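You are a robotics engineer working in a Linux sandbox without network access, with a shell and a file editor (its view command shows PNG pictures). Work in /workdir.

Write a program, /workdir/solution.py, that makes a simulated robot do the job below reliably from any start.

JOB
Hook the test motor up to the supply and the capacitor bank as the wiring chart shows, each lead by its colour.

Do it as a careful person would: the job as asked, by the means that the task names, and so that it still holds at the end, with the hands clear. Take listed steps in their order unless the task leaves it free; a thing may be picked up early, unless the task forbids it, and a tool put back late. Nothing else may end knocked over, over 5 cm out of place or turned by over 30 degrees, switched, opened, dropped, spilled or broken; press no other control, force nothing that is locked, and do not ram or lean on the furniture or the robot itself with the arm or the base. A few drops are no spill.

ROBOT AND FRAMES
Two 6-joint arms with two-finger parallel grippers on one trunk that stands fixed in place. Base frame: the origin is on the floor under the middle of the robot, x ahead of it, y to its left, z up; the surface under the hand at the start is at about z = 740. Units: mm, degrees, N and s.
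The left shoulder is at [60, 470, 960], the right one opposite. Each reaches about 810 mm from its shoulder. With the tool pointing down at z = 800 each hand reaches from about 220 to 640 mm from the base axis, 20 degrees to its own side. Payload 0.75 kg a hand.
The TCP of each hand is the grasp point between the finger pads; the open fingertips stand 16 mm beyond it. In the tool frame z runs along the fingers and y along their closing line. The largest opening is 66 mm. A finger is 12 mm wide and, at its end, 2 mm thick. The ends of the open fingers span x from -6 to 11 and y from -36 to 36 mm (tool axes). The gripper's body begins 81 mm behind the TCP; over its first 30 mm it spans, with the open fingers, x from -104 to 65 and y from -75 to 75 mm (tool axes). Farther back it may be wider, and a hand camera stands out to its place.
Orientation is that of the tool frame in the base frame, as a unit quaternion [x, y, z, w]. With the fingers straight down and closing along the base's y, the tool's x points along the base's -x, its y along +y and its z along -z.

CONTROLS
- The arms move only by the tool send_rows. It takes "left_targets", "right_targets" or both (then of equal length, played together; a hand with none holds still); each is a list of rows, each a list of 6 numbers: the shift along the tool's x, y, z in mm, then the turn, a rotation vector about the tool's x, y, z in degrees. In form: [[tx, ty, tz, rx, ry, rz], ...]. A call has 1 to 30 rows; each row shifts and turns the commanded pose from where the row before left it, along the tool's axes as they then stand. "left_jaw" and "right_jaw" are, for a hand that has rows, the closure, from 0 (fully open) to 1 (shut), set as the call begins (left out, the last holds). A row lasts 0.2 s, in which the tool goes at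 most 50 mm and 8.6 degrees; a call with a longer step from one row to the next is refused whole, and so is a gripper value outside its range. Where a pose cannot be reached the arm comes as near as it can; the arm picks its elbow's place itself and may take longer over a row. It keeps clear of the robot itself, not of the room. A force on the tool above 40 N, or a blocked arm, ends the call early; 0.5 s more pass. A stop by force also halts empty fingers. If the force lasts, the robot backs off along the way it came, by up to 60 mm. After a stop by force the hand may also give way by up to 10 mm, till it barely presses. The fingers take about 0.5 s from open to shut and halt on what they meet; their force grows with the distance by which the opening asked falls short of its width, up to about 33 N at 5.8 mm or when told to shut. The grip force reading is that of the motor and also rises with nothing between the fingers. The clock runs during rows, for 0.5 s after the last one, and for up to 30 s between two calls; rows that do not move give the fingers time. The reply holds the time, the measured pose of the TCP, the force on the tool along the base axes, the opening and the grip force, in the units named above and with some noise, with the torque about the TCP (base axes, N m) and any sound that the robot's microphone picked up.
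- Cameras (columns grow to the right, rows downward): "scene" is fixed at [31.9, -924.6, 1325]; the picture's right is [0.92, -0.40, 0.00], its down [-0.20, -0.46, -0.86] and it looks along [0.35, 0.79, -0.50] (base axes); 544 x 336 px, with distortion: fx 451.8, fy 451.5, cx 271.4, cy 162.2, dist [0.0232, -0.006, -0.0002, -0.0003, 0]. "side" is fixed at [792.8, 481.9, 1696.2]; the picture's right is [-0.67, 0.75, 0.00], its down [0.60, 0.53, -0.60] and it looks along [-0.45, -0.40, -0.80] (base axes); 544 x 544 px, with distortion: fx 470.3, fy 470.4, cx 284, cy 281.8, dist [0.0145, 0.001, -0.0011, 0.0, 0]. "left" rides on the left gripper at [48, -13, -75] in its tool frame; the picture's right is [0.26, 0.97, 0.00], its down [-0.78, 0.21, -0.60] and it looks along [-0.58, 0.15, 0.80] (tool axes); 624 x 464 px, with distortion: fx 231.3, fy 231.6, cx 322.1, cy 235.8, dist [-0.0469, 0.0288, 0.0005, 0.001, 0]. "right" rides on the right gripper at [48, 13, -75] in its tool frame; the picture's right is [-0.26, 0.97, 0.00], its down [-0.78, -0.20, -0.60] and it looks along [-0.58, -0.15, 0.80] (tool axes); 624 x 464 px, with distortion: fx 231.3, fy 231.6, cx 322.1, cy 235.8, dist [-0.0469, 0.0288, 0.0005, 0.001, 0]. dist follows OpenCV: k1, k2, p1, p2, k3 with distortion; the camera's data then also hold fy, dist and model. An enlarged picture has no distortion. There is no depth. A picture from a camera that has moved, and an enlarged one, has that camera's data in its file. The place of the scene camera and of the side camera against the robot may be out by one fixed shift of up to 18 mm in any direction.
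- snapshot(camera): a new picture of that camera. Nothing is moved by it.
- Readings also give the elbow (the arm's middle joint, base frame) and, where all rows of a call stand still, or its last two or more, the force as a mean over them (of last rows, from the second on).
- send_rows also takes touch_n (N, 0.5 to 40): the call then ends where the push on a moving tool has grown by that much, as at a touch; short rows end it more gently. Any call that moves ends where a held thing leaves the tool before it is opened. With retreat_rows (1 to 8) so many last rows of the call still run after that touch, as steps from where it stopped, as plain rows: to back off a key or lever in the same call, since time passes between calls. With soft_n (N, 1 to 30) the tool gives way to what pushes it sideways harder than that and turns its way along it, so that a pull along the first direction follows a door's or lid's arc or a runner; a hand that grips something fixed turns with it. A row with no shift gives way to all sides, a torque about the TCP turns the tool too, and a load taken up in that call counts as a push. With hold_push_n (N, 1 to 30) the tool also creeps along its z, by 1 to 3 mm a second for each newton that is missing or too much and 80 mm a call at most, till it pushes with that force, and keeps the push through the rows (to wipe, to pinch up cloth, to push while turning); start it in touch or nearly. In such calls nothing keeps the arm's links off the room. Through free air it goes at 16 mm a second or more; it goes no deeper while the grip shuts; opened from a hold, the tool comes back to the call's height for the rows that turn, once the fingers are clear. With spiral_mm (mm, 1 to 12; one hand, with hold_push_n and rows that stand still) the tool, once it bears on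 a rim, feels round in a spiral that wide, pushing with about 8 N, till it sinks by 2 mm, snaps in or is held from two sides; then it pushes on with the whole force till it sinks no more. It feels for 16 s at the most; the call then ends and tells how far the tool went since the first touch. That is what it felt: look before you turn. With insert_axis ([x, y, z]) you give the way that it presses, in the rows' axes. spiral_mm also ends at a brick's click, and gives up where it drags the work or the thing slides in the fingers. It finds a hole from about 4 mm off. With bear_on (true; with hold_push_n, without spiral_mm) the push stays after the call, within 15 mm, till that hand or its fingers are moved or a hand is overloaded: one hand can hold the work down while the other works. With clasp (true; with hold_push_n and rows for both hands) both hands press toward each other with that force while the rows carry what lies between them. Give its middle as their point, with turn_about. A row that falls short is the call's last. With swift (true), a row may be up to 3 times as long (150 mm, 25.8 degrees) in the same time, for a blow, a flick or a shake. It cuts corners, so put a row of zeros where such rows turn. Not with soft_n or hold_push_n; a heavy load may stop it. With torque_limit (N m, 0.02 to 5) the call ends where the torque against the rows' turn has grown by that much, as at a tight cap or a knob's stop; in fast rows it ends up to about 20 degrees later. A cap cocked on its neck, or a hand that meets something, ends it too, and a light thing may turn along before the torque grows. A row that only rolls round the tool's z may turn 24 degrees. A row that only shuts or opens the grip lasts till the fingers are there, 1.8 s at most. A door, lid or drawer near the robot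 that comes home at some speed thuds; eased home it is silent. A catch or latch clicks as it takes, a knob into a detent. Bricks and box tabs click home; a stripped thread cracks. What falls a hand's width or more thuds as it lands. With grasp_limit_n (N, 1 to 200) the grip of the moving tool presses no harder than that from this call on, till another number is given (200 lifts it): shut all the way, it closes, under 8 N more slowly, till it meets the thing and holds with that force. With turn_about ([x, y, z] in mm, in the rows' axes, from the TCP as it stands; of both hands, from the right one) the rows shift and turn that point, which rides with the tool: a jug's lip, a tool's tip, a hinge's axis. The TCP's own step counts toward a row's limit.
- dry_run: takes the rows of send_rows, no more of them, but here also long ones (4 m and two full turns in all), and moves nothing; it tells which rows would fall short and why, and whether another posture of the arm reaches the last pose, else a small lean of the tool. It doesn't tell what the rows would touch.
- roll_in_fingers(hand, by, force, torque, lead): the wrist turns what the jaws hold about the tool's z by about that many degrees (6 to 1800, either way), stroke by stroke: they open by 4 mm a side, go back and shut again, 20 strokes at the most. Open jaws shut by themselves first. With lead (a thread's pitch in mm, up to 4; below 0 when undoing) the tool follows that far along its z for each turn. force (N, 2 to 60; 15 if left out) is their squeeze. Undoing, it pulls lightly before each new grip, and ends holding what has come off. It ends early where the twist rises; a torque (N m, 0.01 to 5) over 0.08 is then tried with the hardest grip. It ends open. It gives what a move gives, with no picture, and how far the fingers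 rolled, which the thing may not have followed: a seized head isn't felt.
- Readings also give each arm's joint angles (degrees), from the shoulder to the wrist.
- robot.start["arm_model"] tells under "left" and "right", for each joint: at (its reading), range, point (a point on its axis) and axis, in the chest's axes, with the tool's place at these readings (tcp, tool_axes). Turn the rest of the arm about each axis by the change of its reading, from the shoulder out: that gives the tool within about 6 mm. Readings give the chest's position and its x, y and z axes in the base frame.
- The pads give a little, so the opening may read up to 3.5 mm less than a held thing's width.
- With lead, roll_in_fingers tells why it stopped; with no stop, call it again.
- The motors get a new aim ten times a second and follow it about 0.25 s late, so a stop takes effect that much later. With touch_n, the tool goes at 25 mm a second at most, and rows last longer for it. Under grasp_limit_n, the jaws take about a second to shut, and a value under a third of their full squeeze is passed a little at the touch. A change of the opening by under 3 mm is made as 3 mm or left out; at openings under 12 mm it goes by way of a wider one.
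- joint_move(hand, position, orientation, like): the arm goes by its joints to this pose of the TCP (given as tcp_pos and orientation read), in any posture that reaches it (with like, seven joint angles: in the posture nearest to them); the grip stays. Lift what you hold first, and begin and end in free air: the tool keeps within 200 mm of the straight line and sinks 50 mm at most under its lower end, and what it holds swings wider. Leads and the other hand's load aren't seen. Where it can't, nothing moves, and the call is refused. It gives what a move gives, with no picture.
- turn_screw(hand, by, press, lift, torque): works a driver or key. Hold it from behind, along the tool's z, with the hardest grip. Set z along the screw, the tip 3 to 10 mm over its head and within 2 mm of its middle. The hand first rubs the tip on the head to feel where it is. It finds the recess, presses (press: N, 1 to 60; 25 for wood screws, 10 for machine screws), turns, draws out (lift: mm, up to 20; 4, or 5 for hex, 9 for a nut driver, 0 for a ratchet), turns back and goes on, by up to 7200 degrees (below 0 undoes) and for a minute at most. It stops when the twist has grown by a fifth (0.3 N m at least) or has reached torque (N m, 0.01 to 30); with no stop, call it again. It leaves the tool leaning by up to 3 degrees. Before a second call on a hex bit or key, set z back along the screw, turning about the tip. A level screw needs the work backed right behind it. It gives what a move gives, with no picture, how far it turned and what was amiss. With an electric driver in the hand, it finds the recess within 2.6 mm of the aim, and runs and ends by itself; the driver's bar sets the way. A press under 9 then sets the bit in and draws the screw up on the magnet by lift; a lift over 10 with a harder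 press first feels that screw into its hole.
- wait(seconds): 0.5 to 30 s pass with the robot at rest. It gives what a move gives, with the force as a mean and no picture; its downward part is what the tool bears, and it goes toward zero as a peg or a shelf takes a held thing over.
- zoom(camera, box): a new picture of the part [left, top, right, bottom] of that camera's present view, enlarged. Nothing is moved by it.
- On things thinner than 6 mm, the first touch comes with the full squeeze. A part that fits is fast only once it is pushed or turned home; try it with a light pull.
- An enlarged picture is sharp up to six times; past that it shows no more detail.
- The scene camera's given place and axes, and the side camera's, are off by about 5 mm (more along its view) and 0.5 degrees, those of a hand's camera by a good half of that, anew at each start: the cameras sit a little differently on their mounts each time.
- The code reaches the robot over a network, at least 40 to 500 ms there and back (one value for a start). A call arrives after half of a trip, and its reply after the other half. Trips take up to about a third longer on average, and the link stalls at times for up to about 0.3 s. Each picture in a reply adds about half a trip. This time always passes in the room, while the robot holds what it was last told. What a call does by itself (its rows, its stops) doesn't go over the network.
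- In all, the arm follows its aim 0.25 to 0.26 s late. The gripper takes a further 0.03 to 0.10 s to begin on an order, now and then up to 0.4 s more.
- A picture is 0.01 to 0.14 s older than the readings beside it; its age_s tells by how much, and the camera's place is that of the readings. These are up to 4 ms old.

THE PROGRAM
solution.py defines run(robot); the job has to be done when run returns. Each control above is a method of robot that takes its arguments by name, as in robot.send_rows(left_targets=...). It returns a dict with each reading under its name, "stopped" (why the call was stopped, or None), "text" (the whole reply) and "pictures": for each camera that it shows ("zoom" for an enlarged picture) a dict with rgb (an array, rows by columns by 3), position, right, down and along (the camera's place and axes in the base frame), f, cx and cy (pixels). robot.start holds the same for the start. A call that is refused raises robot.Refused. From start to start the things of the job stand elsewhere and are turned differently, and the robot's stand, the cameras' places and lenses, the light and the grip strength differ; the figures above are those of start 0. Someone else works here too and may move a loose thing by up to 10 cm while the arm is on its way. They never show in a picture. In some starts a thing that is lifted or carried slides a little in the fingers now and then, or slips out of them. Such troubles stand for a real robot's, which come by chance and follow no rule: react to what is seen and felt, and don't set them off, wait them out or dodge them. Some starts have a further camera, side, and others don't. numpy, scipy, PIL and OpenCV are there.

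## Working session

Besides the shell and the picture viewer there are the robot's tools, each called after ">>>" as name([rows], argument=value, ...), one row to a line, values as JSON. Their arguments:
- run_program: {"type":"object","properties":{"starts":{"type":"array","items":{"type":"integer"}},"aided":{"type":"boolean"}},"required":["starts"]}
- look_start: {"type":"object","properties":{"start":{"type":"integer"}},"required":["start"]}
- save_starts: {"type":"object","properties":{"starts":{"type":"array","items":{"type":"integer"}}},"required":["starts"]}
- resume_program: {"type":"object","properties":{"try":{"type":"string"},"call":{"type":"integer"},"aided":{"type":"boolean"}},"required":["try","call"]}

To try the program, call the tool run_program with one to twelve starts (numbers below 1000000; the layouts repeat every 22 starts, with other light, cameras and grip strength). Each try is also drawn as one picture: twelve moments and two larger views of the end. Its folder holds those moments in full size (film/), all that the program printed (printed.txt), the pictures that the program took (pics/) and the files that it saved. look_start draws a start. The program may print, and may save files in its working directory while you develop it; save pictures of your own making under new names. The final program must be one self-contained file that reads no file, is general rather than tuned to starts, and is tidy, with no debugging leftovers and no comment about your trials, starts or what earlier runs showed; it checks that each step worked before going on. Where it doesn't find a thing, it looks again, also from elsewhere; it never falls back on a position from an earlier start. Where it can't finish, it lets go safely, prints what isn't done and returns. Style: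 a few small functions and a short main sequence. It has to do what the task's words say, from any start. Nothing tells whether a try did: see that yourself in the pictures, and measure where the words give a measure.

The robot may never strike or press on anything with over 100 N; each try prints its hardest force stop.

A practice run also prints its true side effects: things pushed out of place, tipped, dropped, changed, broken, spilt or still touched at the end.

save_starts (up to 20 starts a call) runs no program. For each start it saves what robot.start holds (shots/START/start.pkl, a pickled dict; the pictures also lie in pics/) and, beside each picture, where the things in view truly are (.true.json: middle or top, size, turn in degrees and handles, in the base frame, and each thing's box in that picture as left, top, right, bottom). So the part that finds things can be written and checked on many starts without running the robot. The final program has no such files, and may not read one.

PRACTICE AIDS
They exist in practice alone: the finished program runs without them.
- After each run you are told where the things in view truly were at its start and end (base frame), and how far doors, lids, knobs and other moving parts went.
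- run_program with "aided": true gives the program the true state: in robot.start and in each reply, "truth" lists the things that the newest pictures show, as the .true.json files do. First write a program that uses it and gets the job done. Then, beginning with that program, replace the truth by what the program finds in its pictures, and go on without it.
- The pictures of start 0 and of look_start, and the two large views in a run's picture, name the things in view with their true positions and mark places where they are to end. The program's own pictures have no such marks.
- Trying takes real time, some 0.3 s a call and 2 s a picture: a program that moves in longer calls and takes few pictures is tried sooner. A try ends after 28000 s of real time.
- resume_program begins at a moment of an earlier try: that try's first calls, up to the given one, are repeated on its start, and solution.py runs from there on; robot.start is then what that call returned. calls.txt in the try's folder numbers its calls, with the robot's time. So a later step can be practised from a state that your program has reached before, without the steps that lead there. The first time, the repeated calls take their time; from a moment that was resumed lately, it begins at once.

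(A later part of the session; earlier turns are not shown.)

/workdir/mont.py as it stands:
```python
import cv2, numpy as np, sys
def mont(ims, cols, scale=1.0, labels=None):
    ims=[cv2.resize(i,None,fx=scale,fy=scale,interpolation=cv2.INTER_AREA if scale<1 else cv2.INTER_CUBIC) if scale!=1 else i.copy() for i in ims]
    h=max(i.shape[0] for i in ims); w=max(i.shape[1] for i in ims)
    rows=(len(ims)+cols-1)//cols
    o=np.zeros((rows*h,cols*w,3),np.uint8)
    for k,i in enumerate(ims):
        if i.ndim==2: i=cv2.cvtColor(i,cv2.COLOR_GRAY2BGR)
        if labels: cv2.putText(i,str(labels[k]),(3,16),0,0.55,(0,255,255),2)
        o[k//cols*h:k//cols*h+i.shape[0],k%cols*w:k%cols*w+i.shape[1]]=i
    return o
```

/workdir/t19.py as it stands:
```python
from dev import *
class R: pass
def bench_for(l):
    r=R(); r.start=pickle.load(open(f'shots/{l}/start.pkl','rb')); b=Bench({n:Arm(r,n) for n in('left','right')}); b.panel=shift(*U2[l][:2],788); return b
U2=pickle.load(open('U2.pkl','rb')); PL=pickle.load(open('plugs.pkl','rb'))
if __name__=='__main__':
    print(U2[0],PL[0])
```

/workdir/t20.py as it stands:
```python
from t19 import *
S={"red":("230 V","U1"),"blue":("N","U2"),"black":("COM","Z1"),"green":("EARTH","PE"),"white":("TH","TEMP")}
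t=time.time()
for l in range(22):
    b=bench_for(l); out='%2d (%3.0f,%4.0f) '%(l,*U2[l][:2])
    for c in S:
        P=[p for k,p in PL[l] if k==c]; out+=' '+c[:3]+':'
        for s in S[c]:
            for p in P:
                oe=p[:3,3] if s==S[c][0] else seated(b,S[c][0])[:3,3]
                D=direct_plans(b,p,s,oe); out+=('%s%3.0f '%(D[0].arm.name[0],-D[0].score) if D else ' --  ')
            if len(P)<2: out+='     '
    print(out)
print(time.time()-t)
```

View /workdir/start0/pics/000_side.png

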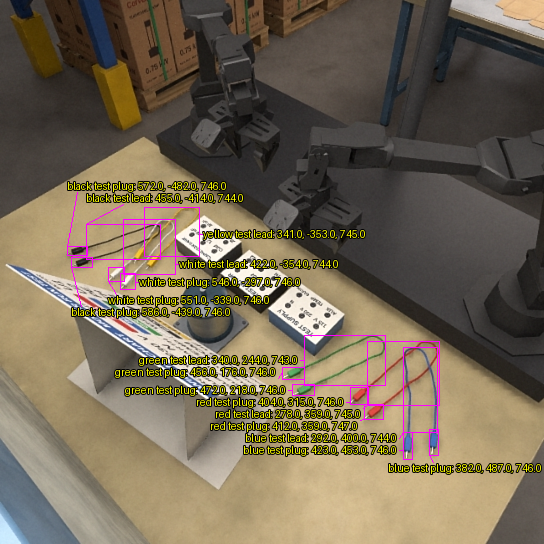

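```bash
cd /workdir && python3 - <<'E'
import cv2,glob
from mont import mont
ims=[cv2.resize(cv2.imread(sorted(glob.glob(f'runs/015_start{s}/over/*'))[-1]),(640,520)) for s in (0,2,5,20)]
cv2.imwrite('v/a.png',mont(ims,2))
E
cat runs/015_start0/log.txt | head -120; python3 t20.py
```

```text
[346.8 -48.1 788.8   0.    0.   -0.3] [-0.1  0.1 -0.2 -1.4  3.2 -0.7  1.8 -0.8 -0.2 -0.3  0.   0. ] [-0.9 -0.3 -0.4  3.4  2.  -1.3 -1.2 -2.5 -1.1 -0.5  0.1  0. ]
CHECKPOINT red 230 V call 49 clock 90.7 view 19
 plugs [(array([ 50., 414., -44.]), -13), (array([ 42., 370., -44.]), -8)]
 plan -9.12 left (35, 8, 0, 0) [ 35.7  24.1 141.2  54.8 -27.5 159.9]
  hover 22 [ 0.3  1.5 -0.3 -0.3 -1.2 -1.9]
  hover 23 [ 0.6  1.9 -0.7 -0.1 -1.3 -0.9]
  down [0.5 0.2 1.6 0.1 0.1 0.5] -1.04 [-0.9  0.3  4. ]
  gap 11.9
  held 24 [-0.5 -0.2 -1.5 -0.8  0.5 -0.1] [0.9 0.6 0.7]
  carry [ 35.9  14.3 144.9  54.9 -27.6 159.3] [ 72.3  31.2 116.4  97.4 -54.9 -38.7] 0
  held 25 [ 0.7 -0.1 -0.5  0.5 -4.9 -0.9] [1.  0.1 0.7]
  aim 26 [-2.1  0.5 -0.8] [0.6 0.  0.4] 5 1.0
  held 27 [ 0.2 -0.   0.   0.9  5.4 -0.3] [1.  0.6 0.8]
  aim 28 [-1.9  0.5 -0.6] [ 0.7 -0.1  0.4] 7 1.0
  over [-0.1 -2.7 10.   0.2 -0.2  0.3] [ 0.5 -0.6 -4.4]
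  enter -1 [ 1.7  1.  -0.4 -0.2  0.4  0.2] [ 0.4 -1.4  1.1]
  enter 1 [-0.7  0.3  0.3  0.  -0.1 -0.3] [-1.4  3.9  2.2]
  enter 3 [-1.3  0.2  2.5 -0.  -0.1 -0.2] [ 0.6 -0.7  3.2]
  enter 5 [-1.   0.1  3.6 -0.2 -0.1  0.2] [ 0.8 -0.5  4.5]
  enter 6 [-1.3 -0.1  4.8  0.2 -0.1 -0.2] [-1.8  6.   7.4]
  press 10 [-1.   0.2  7.1  0.7 -0.  -0.7] [ 2.6 -5.1  4.7]  None
  press 17 [-0.9  0.1  9.8  0.1  0.  -0.3] [ 2.8 -1.7 13.7]  None
  .. heard: snap
  press 23 [-0.6 -0.1 14.3  0.1  0.4 -0.1] [ 3.5 -5.  16.8] heard: snap None
  unload [-0.9  0.1 13.9  0.2  0.  -0.4] [-0.2 -0.3 -0.2]
 seated True
CHECKPOINT red U1 call 95 clock 161.2 view 29
 plugs [(array([ 72., 444., -44.]), 33)]
 plan -5.16 left (35, 0, 0, 0) [ 29.1  27.  132.8  95.2 -33.8 143.7]
  hover 31 None
 plugs [(array([ 69., 443., -43.]), 34)]
 plan -5.16 left (35, 0, 0, 0) [ 29.7  26.7 133.1  95.8 -34.  143.8]
  hover 34 [-0.5  1.1  1.  -3.8  2.2 -8.4]
  hover 35 [ 0.2 -0.2  0.8 -0.2 -0.5 -1.6]
  down [-0.3  1.1  1.6  0.   0.2  0.5] -1.49 [-1.8 -0.4  7.9]
  gap 11.9
  held 36 [-1.  -0.2 -0.7  0.2  0.2 -0.5] [0.9 0.6 0.7]
  carry [ 29.2  17.4 136.8  95.  -33.5 143.3] [ 76.9  46.8  84.  112.2 -61.7 -59.1] 0
  held 37 [-0.3  0.  -0.   0.7 -2.1 -0.3] [0.9 0.3 0.7]
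  aim 38 [-0.1  1.  -0.2] [ 0.8 -0.   0.6] 6 1.0
  held 39 [ 0.   0.   0.1  0.1  2.6 -0.4] [0.9 0.6 0.7]
  aim 40 [ 0.   0.6 -0.3] [ 0.8 -0.1  0.5] 8 1.0
  over [-0.3 -0.3 11.  -0.2 -0.1 -0. ] [ 0.2 -1.1 -4.4]
  enter -1 [0.8 0.6 0.3 0.1 0.1 0.2] [-0.3 -2.3  1.8]
  enter 1 [-0.6 -1.4 -2.4  0.4  0.  -0.1] [-1.4  5.8  1.5]
  enter 3 [-1.3  0.2  1.8 -0.  -0.2 -0. ] [ 0.3 -0.3  2.7]
  enter 5 [-1.9  0.1  3.5  0.1 -0.3 -0.1] [ 0.8 -1.   4. ]
  enter 6 [-1.8  0.   5.1  0.2 -0.2  0.1] [ 2.1 -2.3  5. ]
  press 10 [-1.7 -0.1  8.1  0.1  0.   0.1] [1.  1.4 6.7]  None
  .. heard: snap
  press 17 [-1.5  0.3 14.6  0.1  0.1 -0.1] [ 3.8 -5.7 12.9] heard: snap None
  unload [-2.1  0.2 14.1 -0.  -0.2  0.2] [-0.4 -0.   0.2]
 seated True
CHECKPOINT blue N call 145 clock 234.7 view 41
 plugs [(array([ 54., 370., -45.]), 107), (array([ 84., 366., -45.]), 93)]
 plan -5.2 left (35, 0, 0, 0) [ 36.2  45.4  89.1 153.6 -75.  145.3]
  hover 44 [ 0.7 -0.8  0.  -0.3 -0.9 -0.6]
  hover 45 [ 1.2 -0.8  0.1 -0.7 -1.3 -2.6]
  down [-0.5  1.1  0.2 -0.3  0.2 -0.1] -0.44 [ 1.9 -2.8  7.1]
  gap 11.9
  held 46 [ 0.7 -0.4  0.5 -0.7 -1.8 -1.5] [1.  0.6 0.9]
  carry [ 36.5  37.4  93.7 153.  -74.4 145.4] [ 73.1  34.  107.3 104.  -53.9 -48.2] 0
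  held 47 [ 0.1 -0.1 -0.2  0.4 -3.4 -1.3] [1.  0.2 1. ]
  aim 48 [-0.9  0.8 -0.5] [ 0.8 -0.1  0.6] 5 1.0
  held 49 [-0.   0.   0.1  0.4  4.   1.2] [0.9 0.7 1. ]
  aim 50 [-1.6  0.8 -0.7] [ 0.8 -0.   0.5] 8 1.0
  over [ 0.6 -0.1 12.3 -0.   0.   0. ] [ 1.8 -5.5 -4. ]
  enter -1 [ 0.9 -0.3 -0.9  0.1  0.1  0.2] [-0.3 -0.6  1.4]
  enter 1 [-0.6 -0.4 -1.   0.   0.  -0. ] [-1.3  4.6  2.2]
  enter 3 [-0.7 -0.2  2.  -0.1 -0.1 -0.1] [0.3 0.2 2.6]
  enter 5 [-0.6 -0.7  3.9 -0.2 -0.1  0.5] [0.4 0.1 6. ]
  enter 6 [-0.5 -0.6  4.1  0.4 -0.4 -0.2] [0.3 1.5 7. ]
  press 10 [-0.5  0.   6.9  0.6 -0.  -0.2] [ 2.3 -4.5  5.7]  None
  press 17 [-0.6 -0.7  9.8  0.5 -0.3 -0.1] [ 2.4 -2.8 14.6]  None
  .. heard: snap
  press 23 [-0.3 -0.4 14.2  0.2 -0.1 -0. ] [ 4.1 -3.7 16.3] heard: snap None
  unload [-0.7 -0.3 13.8  0.4 -0.3 -0.4] [ 1.  -2.5 -0.8]
 seated True
CHECKPOINT blue U2 call 189 clock 303.1 view 51
 plugs [(array([ 65., 370., -45.]), 105)]
 plan -5.42 left (35, 0, 0, 0) [ 35.1  45.3  89.2 158.7 -77.9 152. ]
  hover 53 [ 3.3 -2.8 -0.7  0.3 -9.  11.1]
  hover 54 [ 3.6 -2.4 -1.  -0.  -5.7  8.1]
  down [-0.9  0.3  0.1 -0.2 -0.3 -0.1] -0.64 [ 0.1 -0.2  0.4]
  gap 11.9
  held 55 [  0.5  -0.2   1.2   0.8 -11.9  -1.3] [1.  0.6 0.9]
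  carry [ 35.5  36.3  94.3 158.6 -77.8 152.1] [ 74.6  50.8  67.3 131.6 -62.2 -80.9] 0
  held 56 [-0.3  0.1 -0.1  0.6  0.7 -1.4] [0.8 0.1 0.6]
  aim 57 [ 0.6  0.8 -0.4] [ 0.6 -0.1  0.4] 5 1.0
  held 58 [ 0.4 -0.1  0.  -0.4 -2.8 -0.5] [0.9 0.6 0.6]
  aim 59 [ 0.6  0.7 -0.2] [0.6 0.  0.3] 6 1.0
  over [ 0.4 -0.7 10.5  0.1  0.1  0. ] [ 2.8 -9.4 -3.7]
  enter -1 [ 1.7  1.  -0.  -0.1  0.   0.1] [0.1 0.7 0.4]
  enter 1 [ 0.5 -2.  -3.1  0.5 -0.2  0.1] [-2.1  7.5  1.4]
  enter 3 [ 0.6 -0.9  0.8 -0.  -0.1  0.5] [-0.9  1.   4.2]
  enter 5 [ 0.1 -1.6  1.2  0.2 -0.2  0.3] [-3.3  9.   6.1]
  enter 6 [-0.8 -2.3  1.1  0.3 -0.5  0.2] [-2.6  2.6 10.5]
  held 60 [-0.4  0.1 -0.  -0.8  3.   0.2] [0.7 0.1 0.7]
  aim 61 [ 0.8  1.1 -0.3] [ 0.7 -0.   0.4] 5 1.0
  held 62 [-0.1 -0.   0.   0.1  0.1 -0.6] [0.8 0.5 0.7]
  aim 63 [ 0.5  0.7 -0.4] [0.6 0.  0.3] 6 1.0
  over [-0.3  0.7 10.9 -0.  -0.  -0.3] [ 2.4 -8.6 -3.1]
  enter -1 [ 0.4 -0.4 -1.   0.   0.1  0.4] [ 0.7 -2.3  0.7]
  enter 1 [-1.1  0.  -1.5  0.1 -0.2 -0.4] [-1.6  7.6  1.9]
  enter 3 [-1.   0.2  2.7  0.1  0.1  0.2] [ 1.  -1.7  2.9]
  enter 5 [-1.   0.2  2.8  0.2 -0.2 -0.5] [-0.3  7.5  2.6]
  enter 6 [-1.3 -0.1  4.6 -0.3 -0.2  0.5] [0.2 0.9 6. ]
  press 10 [-1.1  0.1  7.7 -0.1 -0.2  0.4] [0.3 3.4 7.9]  None
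  press 17 [-0.9  0.4  9.8  0.1 -0.2  0.3] [ 1.6 -4.9 16.8]  None
  press 23 [-0.9  0.1 11.  -0.3 -0.2  0.7] [-0.   1.  21.4]  None
  .. heard: snap
  press 27 [-0.9  0.  14.7 -0.1  0.1  0.4] [ 0.8  1.  24.4] heard: snap None
  unload [-1.5  0.2 14.2 -0.7 -0.2  0.7] [-1.1  9.3 -2.5]
 seated True
CHECKPOINT black COM call 254 clock 401.3 view 64
 plugs [(array([ 221., -432.,  -47.]), -22), (array([ 235., -387.,  -46.]), -21)]
 plan -5.15 right (35, 0, 0, 0) [ 11.9  38.7 105.6 103.9 -20.4  99.9]
  hover 67 [ 4.9 -2.4 -3.8  1.2 -1.9  4.7]
  hover 68 None
 plugs [(array([ 234., -386.,  -42.]), -21), (array([ 219., -430.,  -43.]), -21)]
 0 (337, -36)  red:l 11 l  9 l 11 l  9  blu:l  7 l  5 l  7 l  5  bla:r  5 r  8 r  6 r  9  gre:l 25 l 37 l 26 l 37  whi: --  r 27  --  r 27 
 1 (383, -61)  red:l  7  --  l  7  --   blu:l 11 l 11 l 13 l 13  bla:r 12 r 12 r  8 r  7  gre:l 14 l 14 l 15 l 15  whi:r 20 r  9 r 22 r 12 
 2 (393,  60)  red:l 13 l 15 l  6 l  9  blu:l  7 l  7 l  7 l  7  bla:r  5 r  5 r  5 r  5  gre:l 19  --  l 17  --   whi:r  8 r 14 r 23 r 30 
 3 (392,-106)  red:l  8 l 12 l  9 l 13  blu:l 13 l 15 l 13 l 16  bla: --  r 20  --  r 19  gre:l 25 l 33 l 26 l 29  whi:r 28 r 28 r 25 r 25 
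 4 (513, -58)  red:l  5 l  9 l  7 l 10  blu:l  8 l  8 l 13 l 13  bla:r  9 r  6 r  9 r  6  gre: --   --   --   --   whi:r 27      r 33      
 5 (439, -32)  red:l  9 l 12 l  8 l 11  blu:l 15 l 14 l 14 l 15  bla:r 14 r 14 r 14 r 15  gre:l 19 l 21 l 22 l 23  whi: --  r 21  --  r 26 
 6 (455,  99)  red:l 15 l 11 l 15 l 11  blu:l 11 l 11 l 11 l 11  bla:r  5 r  6 r  8 r  8  gre:l 27 l 23 l 21 l 20  whi:r 22 r 12  --   --  
 7 (441,  -2)  red:l 11  --  l 11  --   blu:l 10 l 12 l 11 l 12  bla:r  5 r  5 r  5 r  5  gre:l  7 l 32 l  7 l 32  whi: --  r 12  --  r 19 
 8 (446, 102)  red:l  5 l  9 l  5 l  9  blu:l 11 l  7 l 11 l  7  bla:r  5 r  5 r  8 r  8  gre:l 16 l 23 l 16 l 21  whi: --   --   --   --  
 9 (354,  67)  red:l  5 l 11 l  5 l 12  blu:l  6 l 10 l  9 l 11  bla:r 11 r 13 r 11 r 13  gre: --   --   --   --   whi: --   --   --   --  
10 (403,  17)  red:l 27  --  l 18  --   blu:l 11 l  7 l  5 l 10  bla:r  8 r  5 r 12 r 10  gre:l 28 l 27 l 26 l 26  whi:r 26 r 12 r 31 r 20 
11 (414,  49)  red:l  7 l  6 l  7 l  6  blu:l 12 l 12 l  9 l  9  bla:r  5 r  5 r  5 r  5  gre:l 25 l 23 l 22 l 22  whi: --   --   --   --  
12 (462,  74)  red:l 11 l 11 l 15 l 13  blu:l  5 l  5 l  5 l  5  bla:r 11 r 11 r 13 r 11  gre:l 10 l 23 l 10 l 26  whi: --  r 12  --   --  
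13 (497,  41)  red:l  5 l 10 l  5 l 10  blu:l  5 l  5 l  5 l  5  bla:r 11 r 12 r 12 r 12  gre: --   --   --   --   whi:r 25 r  9  --   --  
14 (515,  -0)  red:l 12 l 11 l 12 l 11  blu:l  6 l  6 l  7 l  7  bla:r 11 r 12 r 11 r 12  gre:l 17 l 44 l 17 l 45  whi:r 13 r 10 r 26 r 27 
15 (457,  22)  red:l  5 l  8 l  5 l  8  blu:l  6 l  5 l  7 l  5  bla:r  7 r  5 r  9 r  6  gre:l 24  --  l 23  --   whi:r 25 r 23 r 38 r 36 
16 (389, -59)  red:l  9 l 10 l  8 l  8  blu:l 14 l 11 l 16 l 13  bla:r  5 r  6 r  5 r  7  gre:l 14 l 11 l 15 l 13  whi: --  r 14  --  r 16 
17 (504,  47)  red:l 19  --  l 18  --   blu:l  5 l  5 l  5 l  5  bla:r  7 r  5 r  8 r  7  gre:l  8 l 24 l  8 l 24  whi: --  r 19  --   --  
18 (395, -60)  red:l 11 l  9 l 11 l  9  blu:l  5 l  5 l  6 l  6  bla:r 10 r  8 r 11 r  9  gre:l  8  --  l  9  --   whi:r 34 r 27 r 31 r 25 
19 (442, -34)  red:l  7 l 21 l  7 l 21  blu:l 11 l  8 l 13 l  9  bla:r  8 r 11 r  8 r 12  gre:l 27 l 23 l 31 l 30  whi:r 22 r 22 r 27 r 27 
20 (433, -10)  red:l 10 l 16 l  9 l 16  blu:l 13 l 11 l 13 l 11  bla:r  5 r  6 r  5 r  6  gre:l 26 l 12 l 26 l 11  whi:r 38 r 14 r 43 r 21 
21 (391,  64)  red:l 14 l 25 l  9 l 16  blu:l  9 l  7 l  9 l  7  bla:r 11 r 10 r 11 r 12  gre:l  7 l  9 l 10 l 12  whi:r 18 r 16 r 41 r 39 
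14.902487754821777
```

View /workdir/v/a.png

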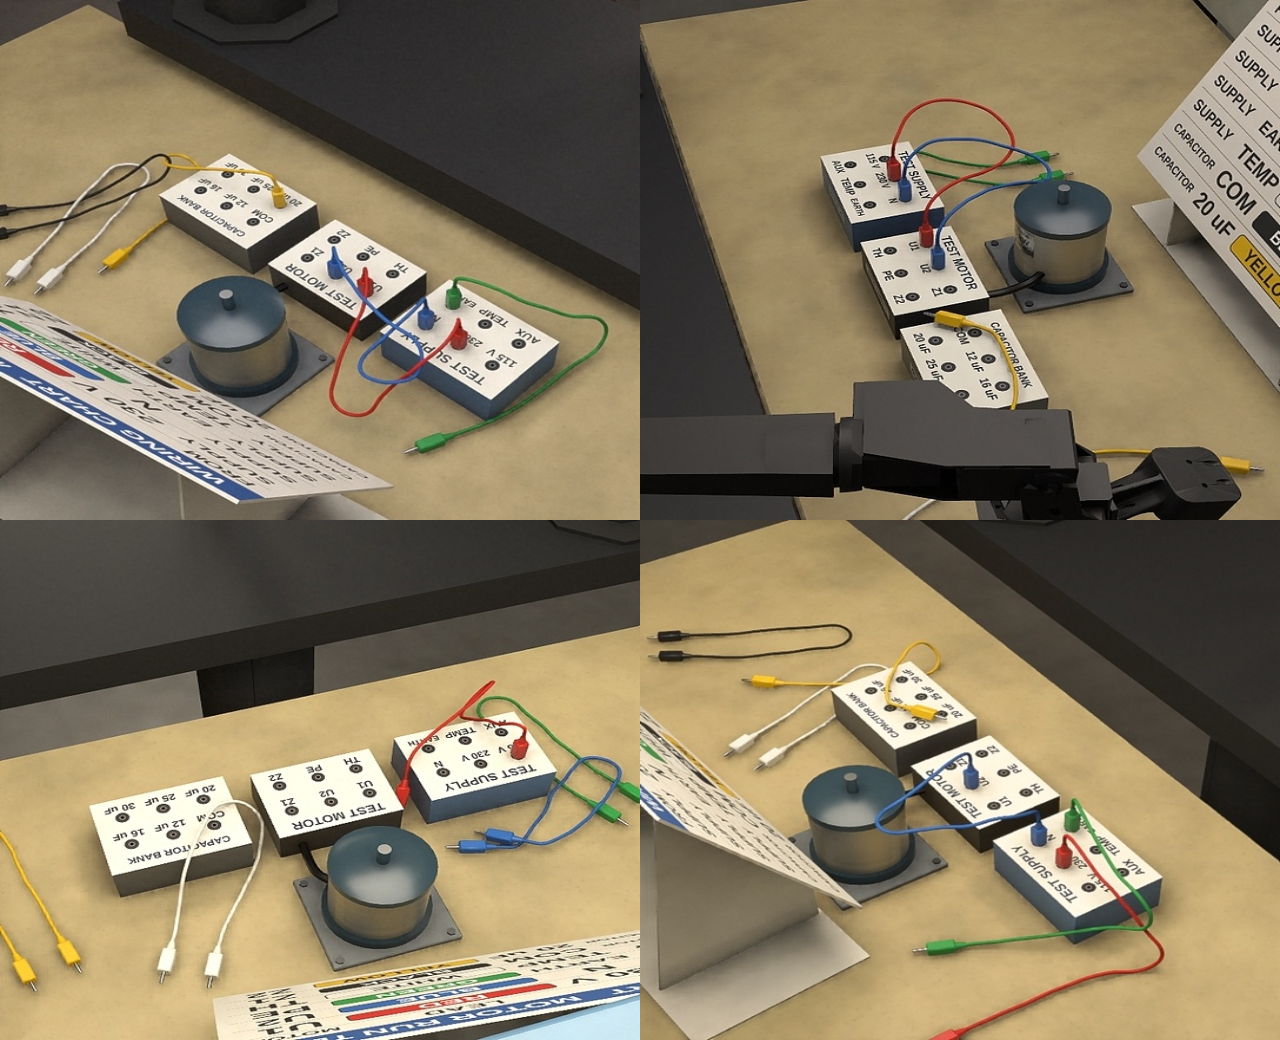

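```bash
cd /workdir && grep -h -A2 "  down" runs/015_start*/log.txt | grep -v "^--" | paste - - - | cut -c1-200; grep -h -B1 "no plan" runs/015_start*/log.txt; python3 - <<'E'
import pickle,numpy as np
U2=pickle.load(open('U2.pkl','rb')); PL=pickle.load(open('plugs.pkl','rb'))
for c in ('green','white','red','black'):
    print(c,[ (int(p[0,3]-U2[l][0]),int(p[1,3]-U2[l][1]),int(np.degrees(np.arctan2(p[1,2],p[0,2])))) for l in range(22) for k,p in PL[l] if k==c])
E
```

```text
  down [0.5 0.2 1.6 0.1 0.1 0.5] -1.04 [-0.9  0.3  4. ]	  gap 11.9	  held 24 [-0.5 -0.2 -1.5 -0.8  0.5 -0.1] [0.9 0.6 0.7]
  down [-0.3  1.1  1.6  0.   0.2  0.5] -1.49 [-1.8 -0.4  7.9]	  gap 11.9	  held 36 [-1.  -0.2 -0.7  0.2  0.2 -0.5] [0.9 0.6 0.7]
  down [-0.5  1.1  0.2 -0.3  0.2 -0.1] -0.44 [ 1.9 -2.8  7.1]	  gap 11.9	  held 46 [ 0.7 -0.4  0.5 -0.7 -1.8 -1.5] [1.  0.6 0.9]
  down [-0.9  0.3  0.1 -0.2 -0.3 -0.1] -0.64 [ 0.1 -0.2  0.4]	  gap 11.9	  held 55 [  0.5  -0.2   1.2   0.8 -11.9  -1.3] [1.  0.6 0.9]
  down [ 1.8  0.   0.6  0.1  0.4 -0.1] 0.34 [-3.2  3.1  2.6]	  gap 11.9	  held 80 [-0.5 -0.4 -2.8  1.1 -2.7 -0.9] [1.  0.6 0.7]
  down [ 1.8 -0.5  1.4  0.3  0.7 -0.8] -0.0 [-0.1  1.2  5.9]	  gap 11.9	  held 105 [-2.2 -0.9 -0.7  1.2 -5.2  1.7] [0.9 0.7 0.5]
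  down [ 0.8 -0.4  1.7  0.1  0.4 -0. ] -0.96 [ 0.9 -0.4  3. ]	  gap 11.7	  held 24 [-0.6  0.1 -2.5 -0.1  0.8 -0.6] [0.9 0.6 0.7]
  down [-1.6  0.8  3.3 -0.1  0.2 -0. ] -3.63 [-1.  -0.5  5.5]	  gap 11.7	  held 33 [  0.8   0.4   0.2   0.7 -12.4   1.2] [0.9 1.  0.4]
  down [ 1.7  3.1  2.  -1.   0.9 -0.3] -0.69 [-1.4 -0.6  3.7]	  gap 12.0	  held 47 [ 0.3 -0.1 -2.4 -1.1 -0.8 -0.8] [0.8 0.6 0.8]
  down [-0.2  0.8  0.9 -0.2  0.1 -0.2] -0.79 [-7.   0.1  7.9]	  gap 12.0	  held 57 [-1.7  0.5  1.5 -0.4  0.4 -0.6] [1.  0.6 0.7]
  down [ 15.1   2.3 -11.6  -1.    1.3  -0.4] 18.11 [ 6.4 -4.4  1.9]	  .. stops so far: 1, the hardest at 52 N	  .. stops so far: 1, the hardest at 52 N
  down [ 0.8 -0.3  0.7  0.1  0.4  0.3] -0.24 [-4.4 -1.1  5.2]	  .. stops so far: 2, the hardest at 52 N	  .. stops so far: 2, the hardest at 52 N
  down [ 0.7 -1.6  2.6 -0.1  0.8 -0. ] -1.79 [-0.1  0.1  4.7]	  gap 12.0	  held 24 [-1.1  1.4 -0.9  0.  -5.6 -0.5] [0.3 0.5 0.4]
  down [ 1.6 -1.4  3.1  0.4  0.7 -0.3] -1.65 [-6.5  1.3  7.2]	  gap 12.0	  held 30 [-0.5  1.2 -3.6  0.6  1.4 -0.7] [1.  1.  0.8]
  down [ 0.1  0.3  1.4 -0.4  0.3 -0.2] -1.23 [-3.3  0.6  2.6]	  gap 12.0	  held 52 [ 0.3  0.6 -3.  -0.5 -0.6  0.4] [0.8 1.  0.8]
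  down [-0.8  0.9  0.8 -0.3 -0.1  0. ] -1.13 [-4.6  1.8  1.7]	  gap 12.0	  held 62 [ 0.5  0.5 -1.2  0.8 -0.9 -0.3] [0.8 1.  0.9]
  down [ 0.5 -1.4  1.9  0.1  0.5 -0.3] -1.21 [-1.7  1.5  5.4]	  gap 12.0	  held 93 [-0.5  0.8 -2.8  0.8 -0.8 -0.2] [0.8 1.  0.7]
  down [-0.3 -1.1  3.3  0.3  0.6 -0.4] -2.82 [-5.7 -0.8  6.2]	  gap 12.0	  held 105 [ 0.7 -2.   0.6 -0.9 -1.8  0.1] [0.3 0.8 0.3]
  down [-4.8 -0.7  5.8  0.2  0.3 -0.2] -7.49 [-4.  -0.   7.9]	  gap 12.0	  held 111 [ 2.  -0.7  1.5 -0.7  2.3 -0.9] [0.9 1.  0.4]
  down [ 1.6  0.9  1.   0.3  0.4 -0.1] 0.09 [-1.8  1.4  3.7]	  gap 11.9	  held 23 [-0.7 -0.9 -3.1 -0.8  0.6 -0.4] [1.  0.9 0.8]
  down [ 0.1  1.7 -0.6 -0.1  0.   0.2] 0.57 [-4.2  2.7  1. ]	  gap 11.9	  held 32 [-2.  -0.9 -0.5  0.2 -5.1 -1.1] [1.  0.6 0.7]
  down [-0.9  0.3 -1.   0.1 -0.1  0.4] 0.2 [-10.7   1.2  11.1]	  gap 11.9	  held 63 [-2.1 -1.1  0.1 -0.1 -1.4 -2.2] [1. 1. 1.]
  down [ 0.7  0.6 -0.5 -0.2 -0.  -0.2] 0.84 [-3.7  1.1  1.1]	  gap 11.9	  held 82 [-1.1 -0.9  0.2 -0.3 -0.4 -1.7] [1.  0.6 0.8]
 plugs [(array([ 92., 213., -47.]), -22)]
 no plan
--
 plugs [(array([ 122., -222.,  -39.]), 9)]
 no plan
--
 plugs [(array([213., 273., -43.]), 8)]
 no plan
--
 plugs [(array([146., 167., -45.]), -24)]
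 no plan
--
 plugs []
 no plan
--
 plugs [(array([ 91., 233., -43.]), 22)]
 no plan
green [(127, 256, -21), (111, 214, -21), (173, 358, -19), (160, 315, -25), (192, 199, 2), (194, 154, 2), (151, 256, 7), (157, 211, 7), (46, 276, 26), (66, 235, 26), (76, 302, 25), (95, 262, 25), (84, 247, 29), (106, 208, 29), (35, 322, 12), (44, 278, 12), (52, 311, 26), (73, 271, 26), (194, 190, 2), (196, 145, 2), (107, 236, 4), (110, 191, 4), (99, 246, 26), (120, 206, 26), (146, 299, 10), (154, 255, 10), (162, 252, 33), (187, 214, 33), (85, 282, -12), (76, 238, -12), (152, 217, 34), (62, 139, -1), (112, 364, -19), (98, 322, -19), (-3, 329, 6), (1, 284, 6), (173, 317, 29), (195, 278, 29), (142, 225, -11), (133, 180, -11), (191, 232, -29), (168, 194, -29), (134, 330, -31), (112, 291, -29)]
white [(201, -262, 16), (206, -303, 10), (119, -267, -4), (116, -311, -4), (-33, -288, 21), (7, -329, 26), (95, -149, -2), (94, -194, -2), (13, -283, -5), (165, -189, -26), (145, -229, -26), (14, -284, 2), (16, -329, 2), (72, -251, 24), (107, -293, 29), (180, -193, -5), (176, -238, -5), (142, -193, -1), (141, -238, -1), (95, -269, -22), (78, -311, -22), (212, -193, -36), (186, -229, -36), (55, -262, 9), (52, -304, 6), (27, -287, -11), (21, -331, -8), (-39, -285, 39), (-11, -320, 39), (116, -184, -24), (97, -225, -24), (75, -239, 35), (95, -280, 29), (-22, -242, -8), (-28, -287, -8), (122, -129, -1), (121, -174, -1), (95, -218, 0), (94, -263, 0), (152, -192, 20), (167, -234, 20), (109, -228, 35), (135, -264, 31)]
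red [(67, 397, -13), (59, 352, -8), (44, 303, 7), (50, 258, 7), (198, 418, -23), (180, 376, -23), (202, 384, -28), (181, 344, -28), (174, 361, 3), (177, 316, 3), (192, 316, -26), (172, 276, -26), (91, 409, 6), (96, 365, 6), (208, 350, 32), (231, 311, 32), (167, 384, 29), (189, 345, 29), (165, 388, 33), (190, 351, 33), (216, 287, -29), (193, 249, -29), (64, 407, 12), (73, 363, 12), (33, 364, -14), (23, 320, -17), (185, 372, 21), (202, 330, 21), (204, 402, -10), (197, 357, -10), (149, 381, 35), (175, 345, 35), (197, 351, -36), (171, 315, -36), (225, 325, -5), (221, 280, -5), (36, 410, -19), (26, 366, -16), (50, 326, -1), (49, 281, -1), (247, 346, -14), (236, 302, -14), (255, 348, -16), (242, 305, -17)]
black [(241, -400, -20), (227, -443, -21), (216, -329, 28), (238, -368, 28), (40, -466, -26), (19, -505, -26), (238, -306, -25), (219, -347, -25), (149, -322, 14), (161, -366, 14), (127, -467, -5), (123, -512, -5), (202, -361, 7), (208, -406, 7), (245, -404, -26), (227, -445, -26), (58, -461, -32), (34, -499, -32), (154, -493, 0), (154, -538, 0), (94, -510, 23), (112, -551, 23), (203, -464, -26), (183, -504, -26), (-52, -523, 24), (-33, -564, 24), (213, -389, 5), (217, -434, 5), (-43, -433, 10), (-35, -478, 10), (63, -500, 23), (81, -542, 23), (200, -427, -29), (178, -466, -29), (196, -377, -7), (191, -421, -7), (120, -466, 8), (127, -511, 8), (183, -363, -5), (180, -408, -5), (156, -451, -26), (136, -491, -26), (61, -483, 19), (75, -526, 19)]
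```

```bash
cd /workdir && grep -h "!! stopped\|^  \.\." runs/01[2-5]_start*/log.txt | cut -c1-160 | sed 's/[0-9]\+/N/g' | sort | uniq -c | sort -rn | head -20; grep -h -B3 -A3 "!! stopped" runs/015_start2/log.txt | cut -c1-220; python3 -c "
import PIL; print(PIL.__version__)
from PIL import ImageFont, features; print(features.check('freetype2')); print(ImageFont.load_default(20))"
```

```text
     42   .. stops so far: N, the hardest at N N
     15   .. heard: snap
      2   .. stopped in row N (left hand): the force on the tool passed its limit at N N (the readings are from after the stop); the commanded pose is now the measured
      2   !! stopped send_rows stopped in row N (left hand): the force on the tool passed its limit at N N (the readings are from after the stop); the commanded pose i
 plan -21.59 left (35, 0, 0, 0) [  32.5   49.6   79.6  -45.2   31.9 -114.1]
  hover 93 [ 0.  -0.8 -0.5  0.1  0.5  0. ]
  hover 94 [ 1.1 -0.9 -0.9  0.3 -0.3  1.4]
  !! stopped send_rows stopped in row 3 (left hand): the force on the tool passed its limit at 52 N (the readings are from after the stop); the commanded pose is now the measured one move
  .. stops so far: 1, the hardest at 52 N
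  .. stopped in row 3 (left hand): the force on the tool passed its limit at 52 N (the readings are from after the stop); the commanded pose is now the measured one
  .. stops so far: 1, the hardest at 52 N
--
  .. stops so far: 1, the hardest at 52 N
  .. stops so far: 1, the hardest at 52 N
CHECKPOINT yellow 20 uF call 326 clock 464.7 view 95
  !! stopped send_rows stopped in row 5 (left hand): the force on the tool passed its limit at 40 N (the readings are from after the stop); the commanded pose is now the measured one move
  .. stops so far: 2, the hardest at 52 N
  .. stopped in row 5 (left hand): the force on the tool passed its limit at 40 N (the readings are from after the stop); the commanded pose is now the measured one
  .. stops so far: 2, the hardest at 52 N
12.3.0
True
<PIL.ImageFont.FreeTypeFont object at 0x7f8687ef97f0>
```

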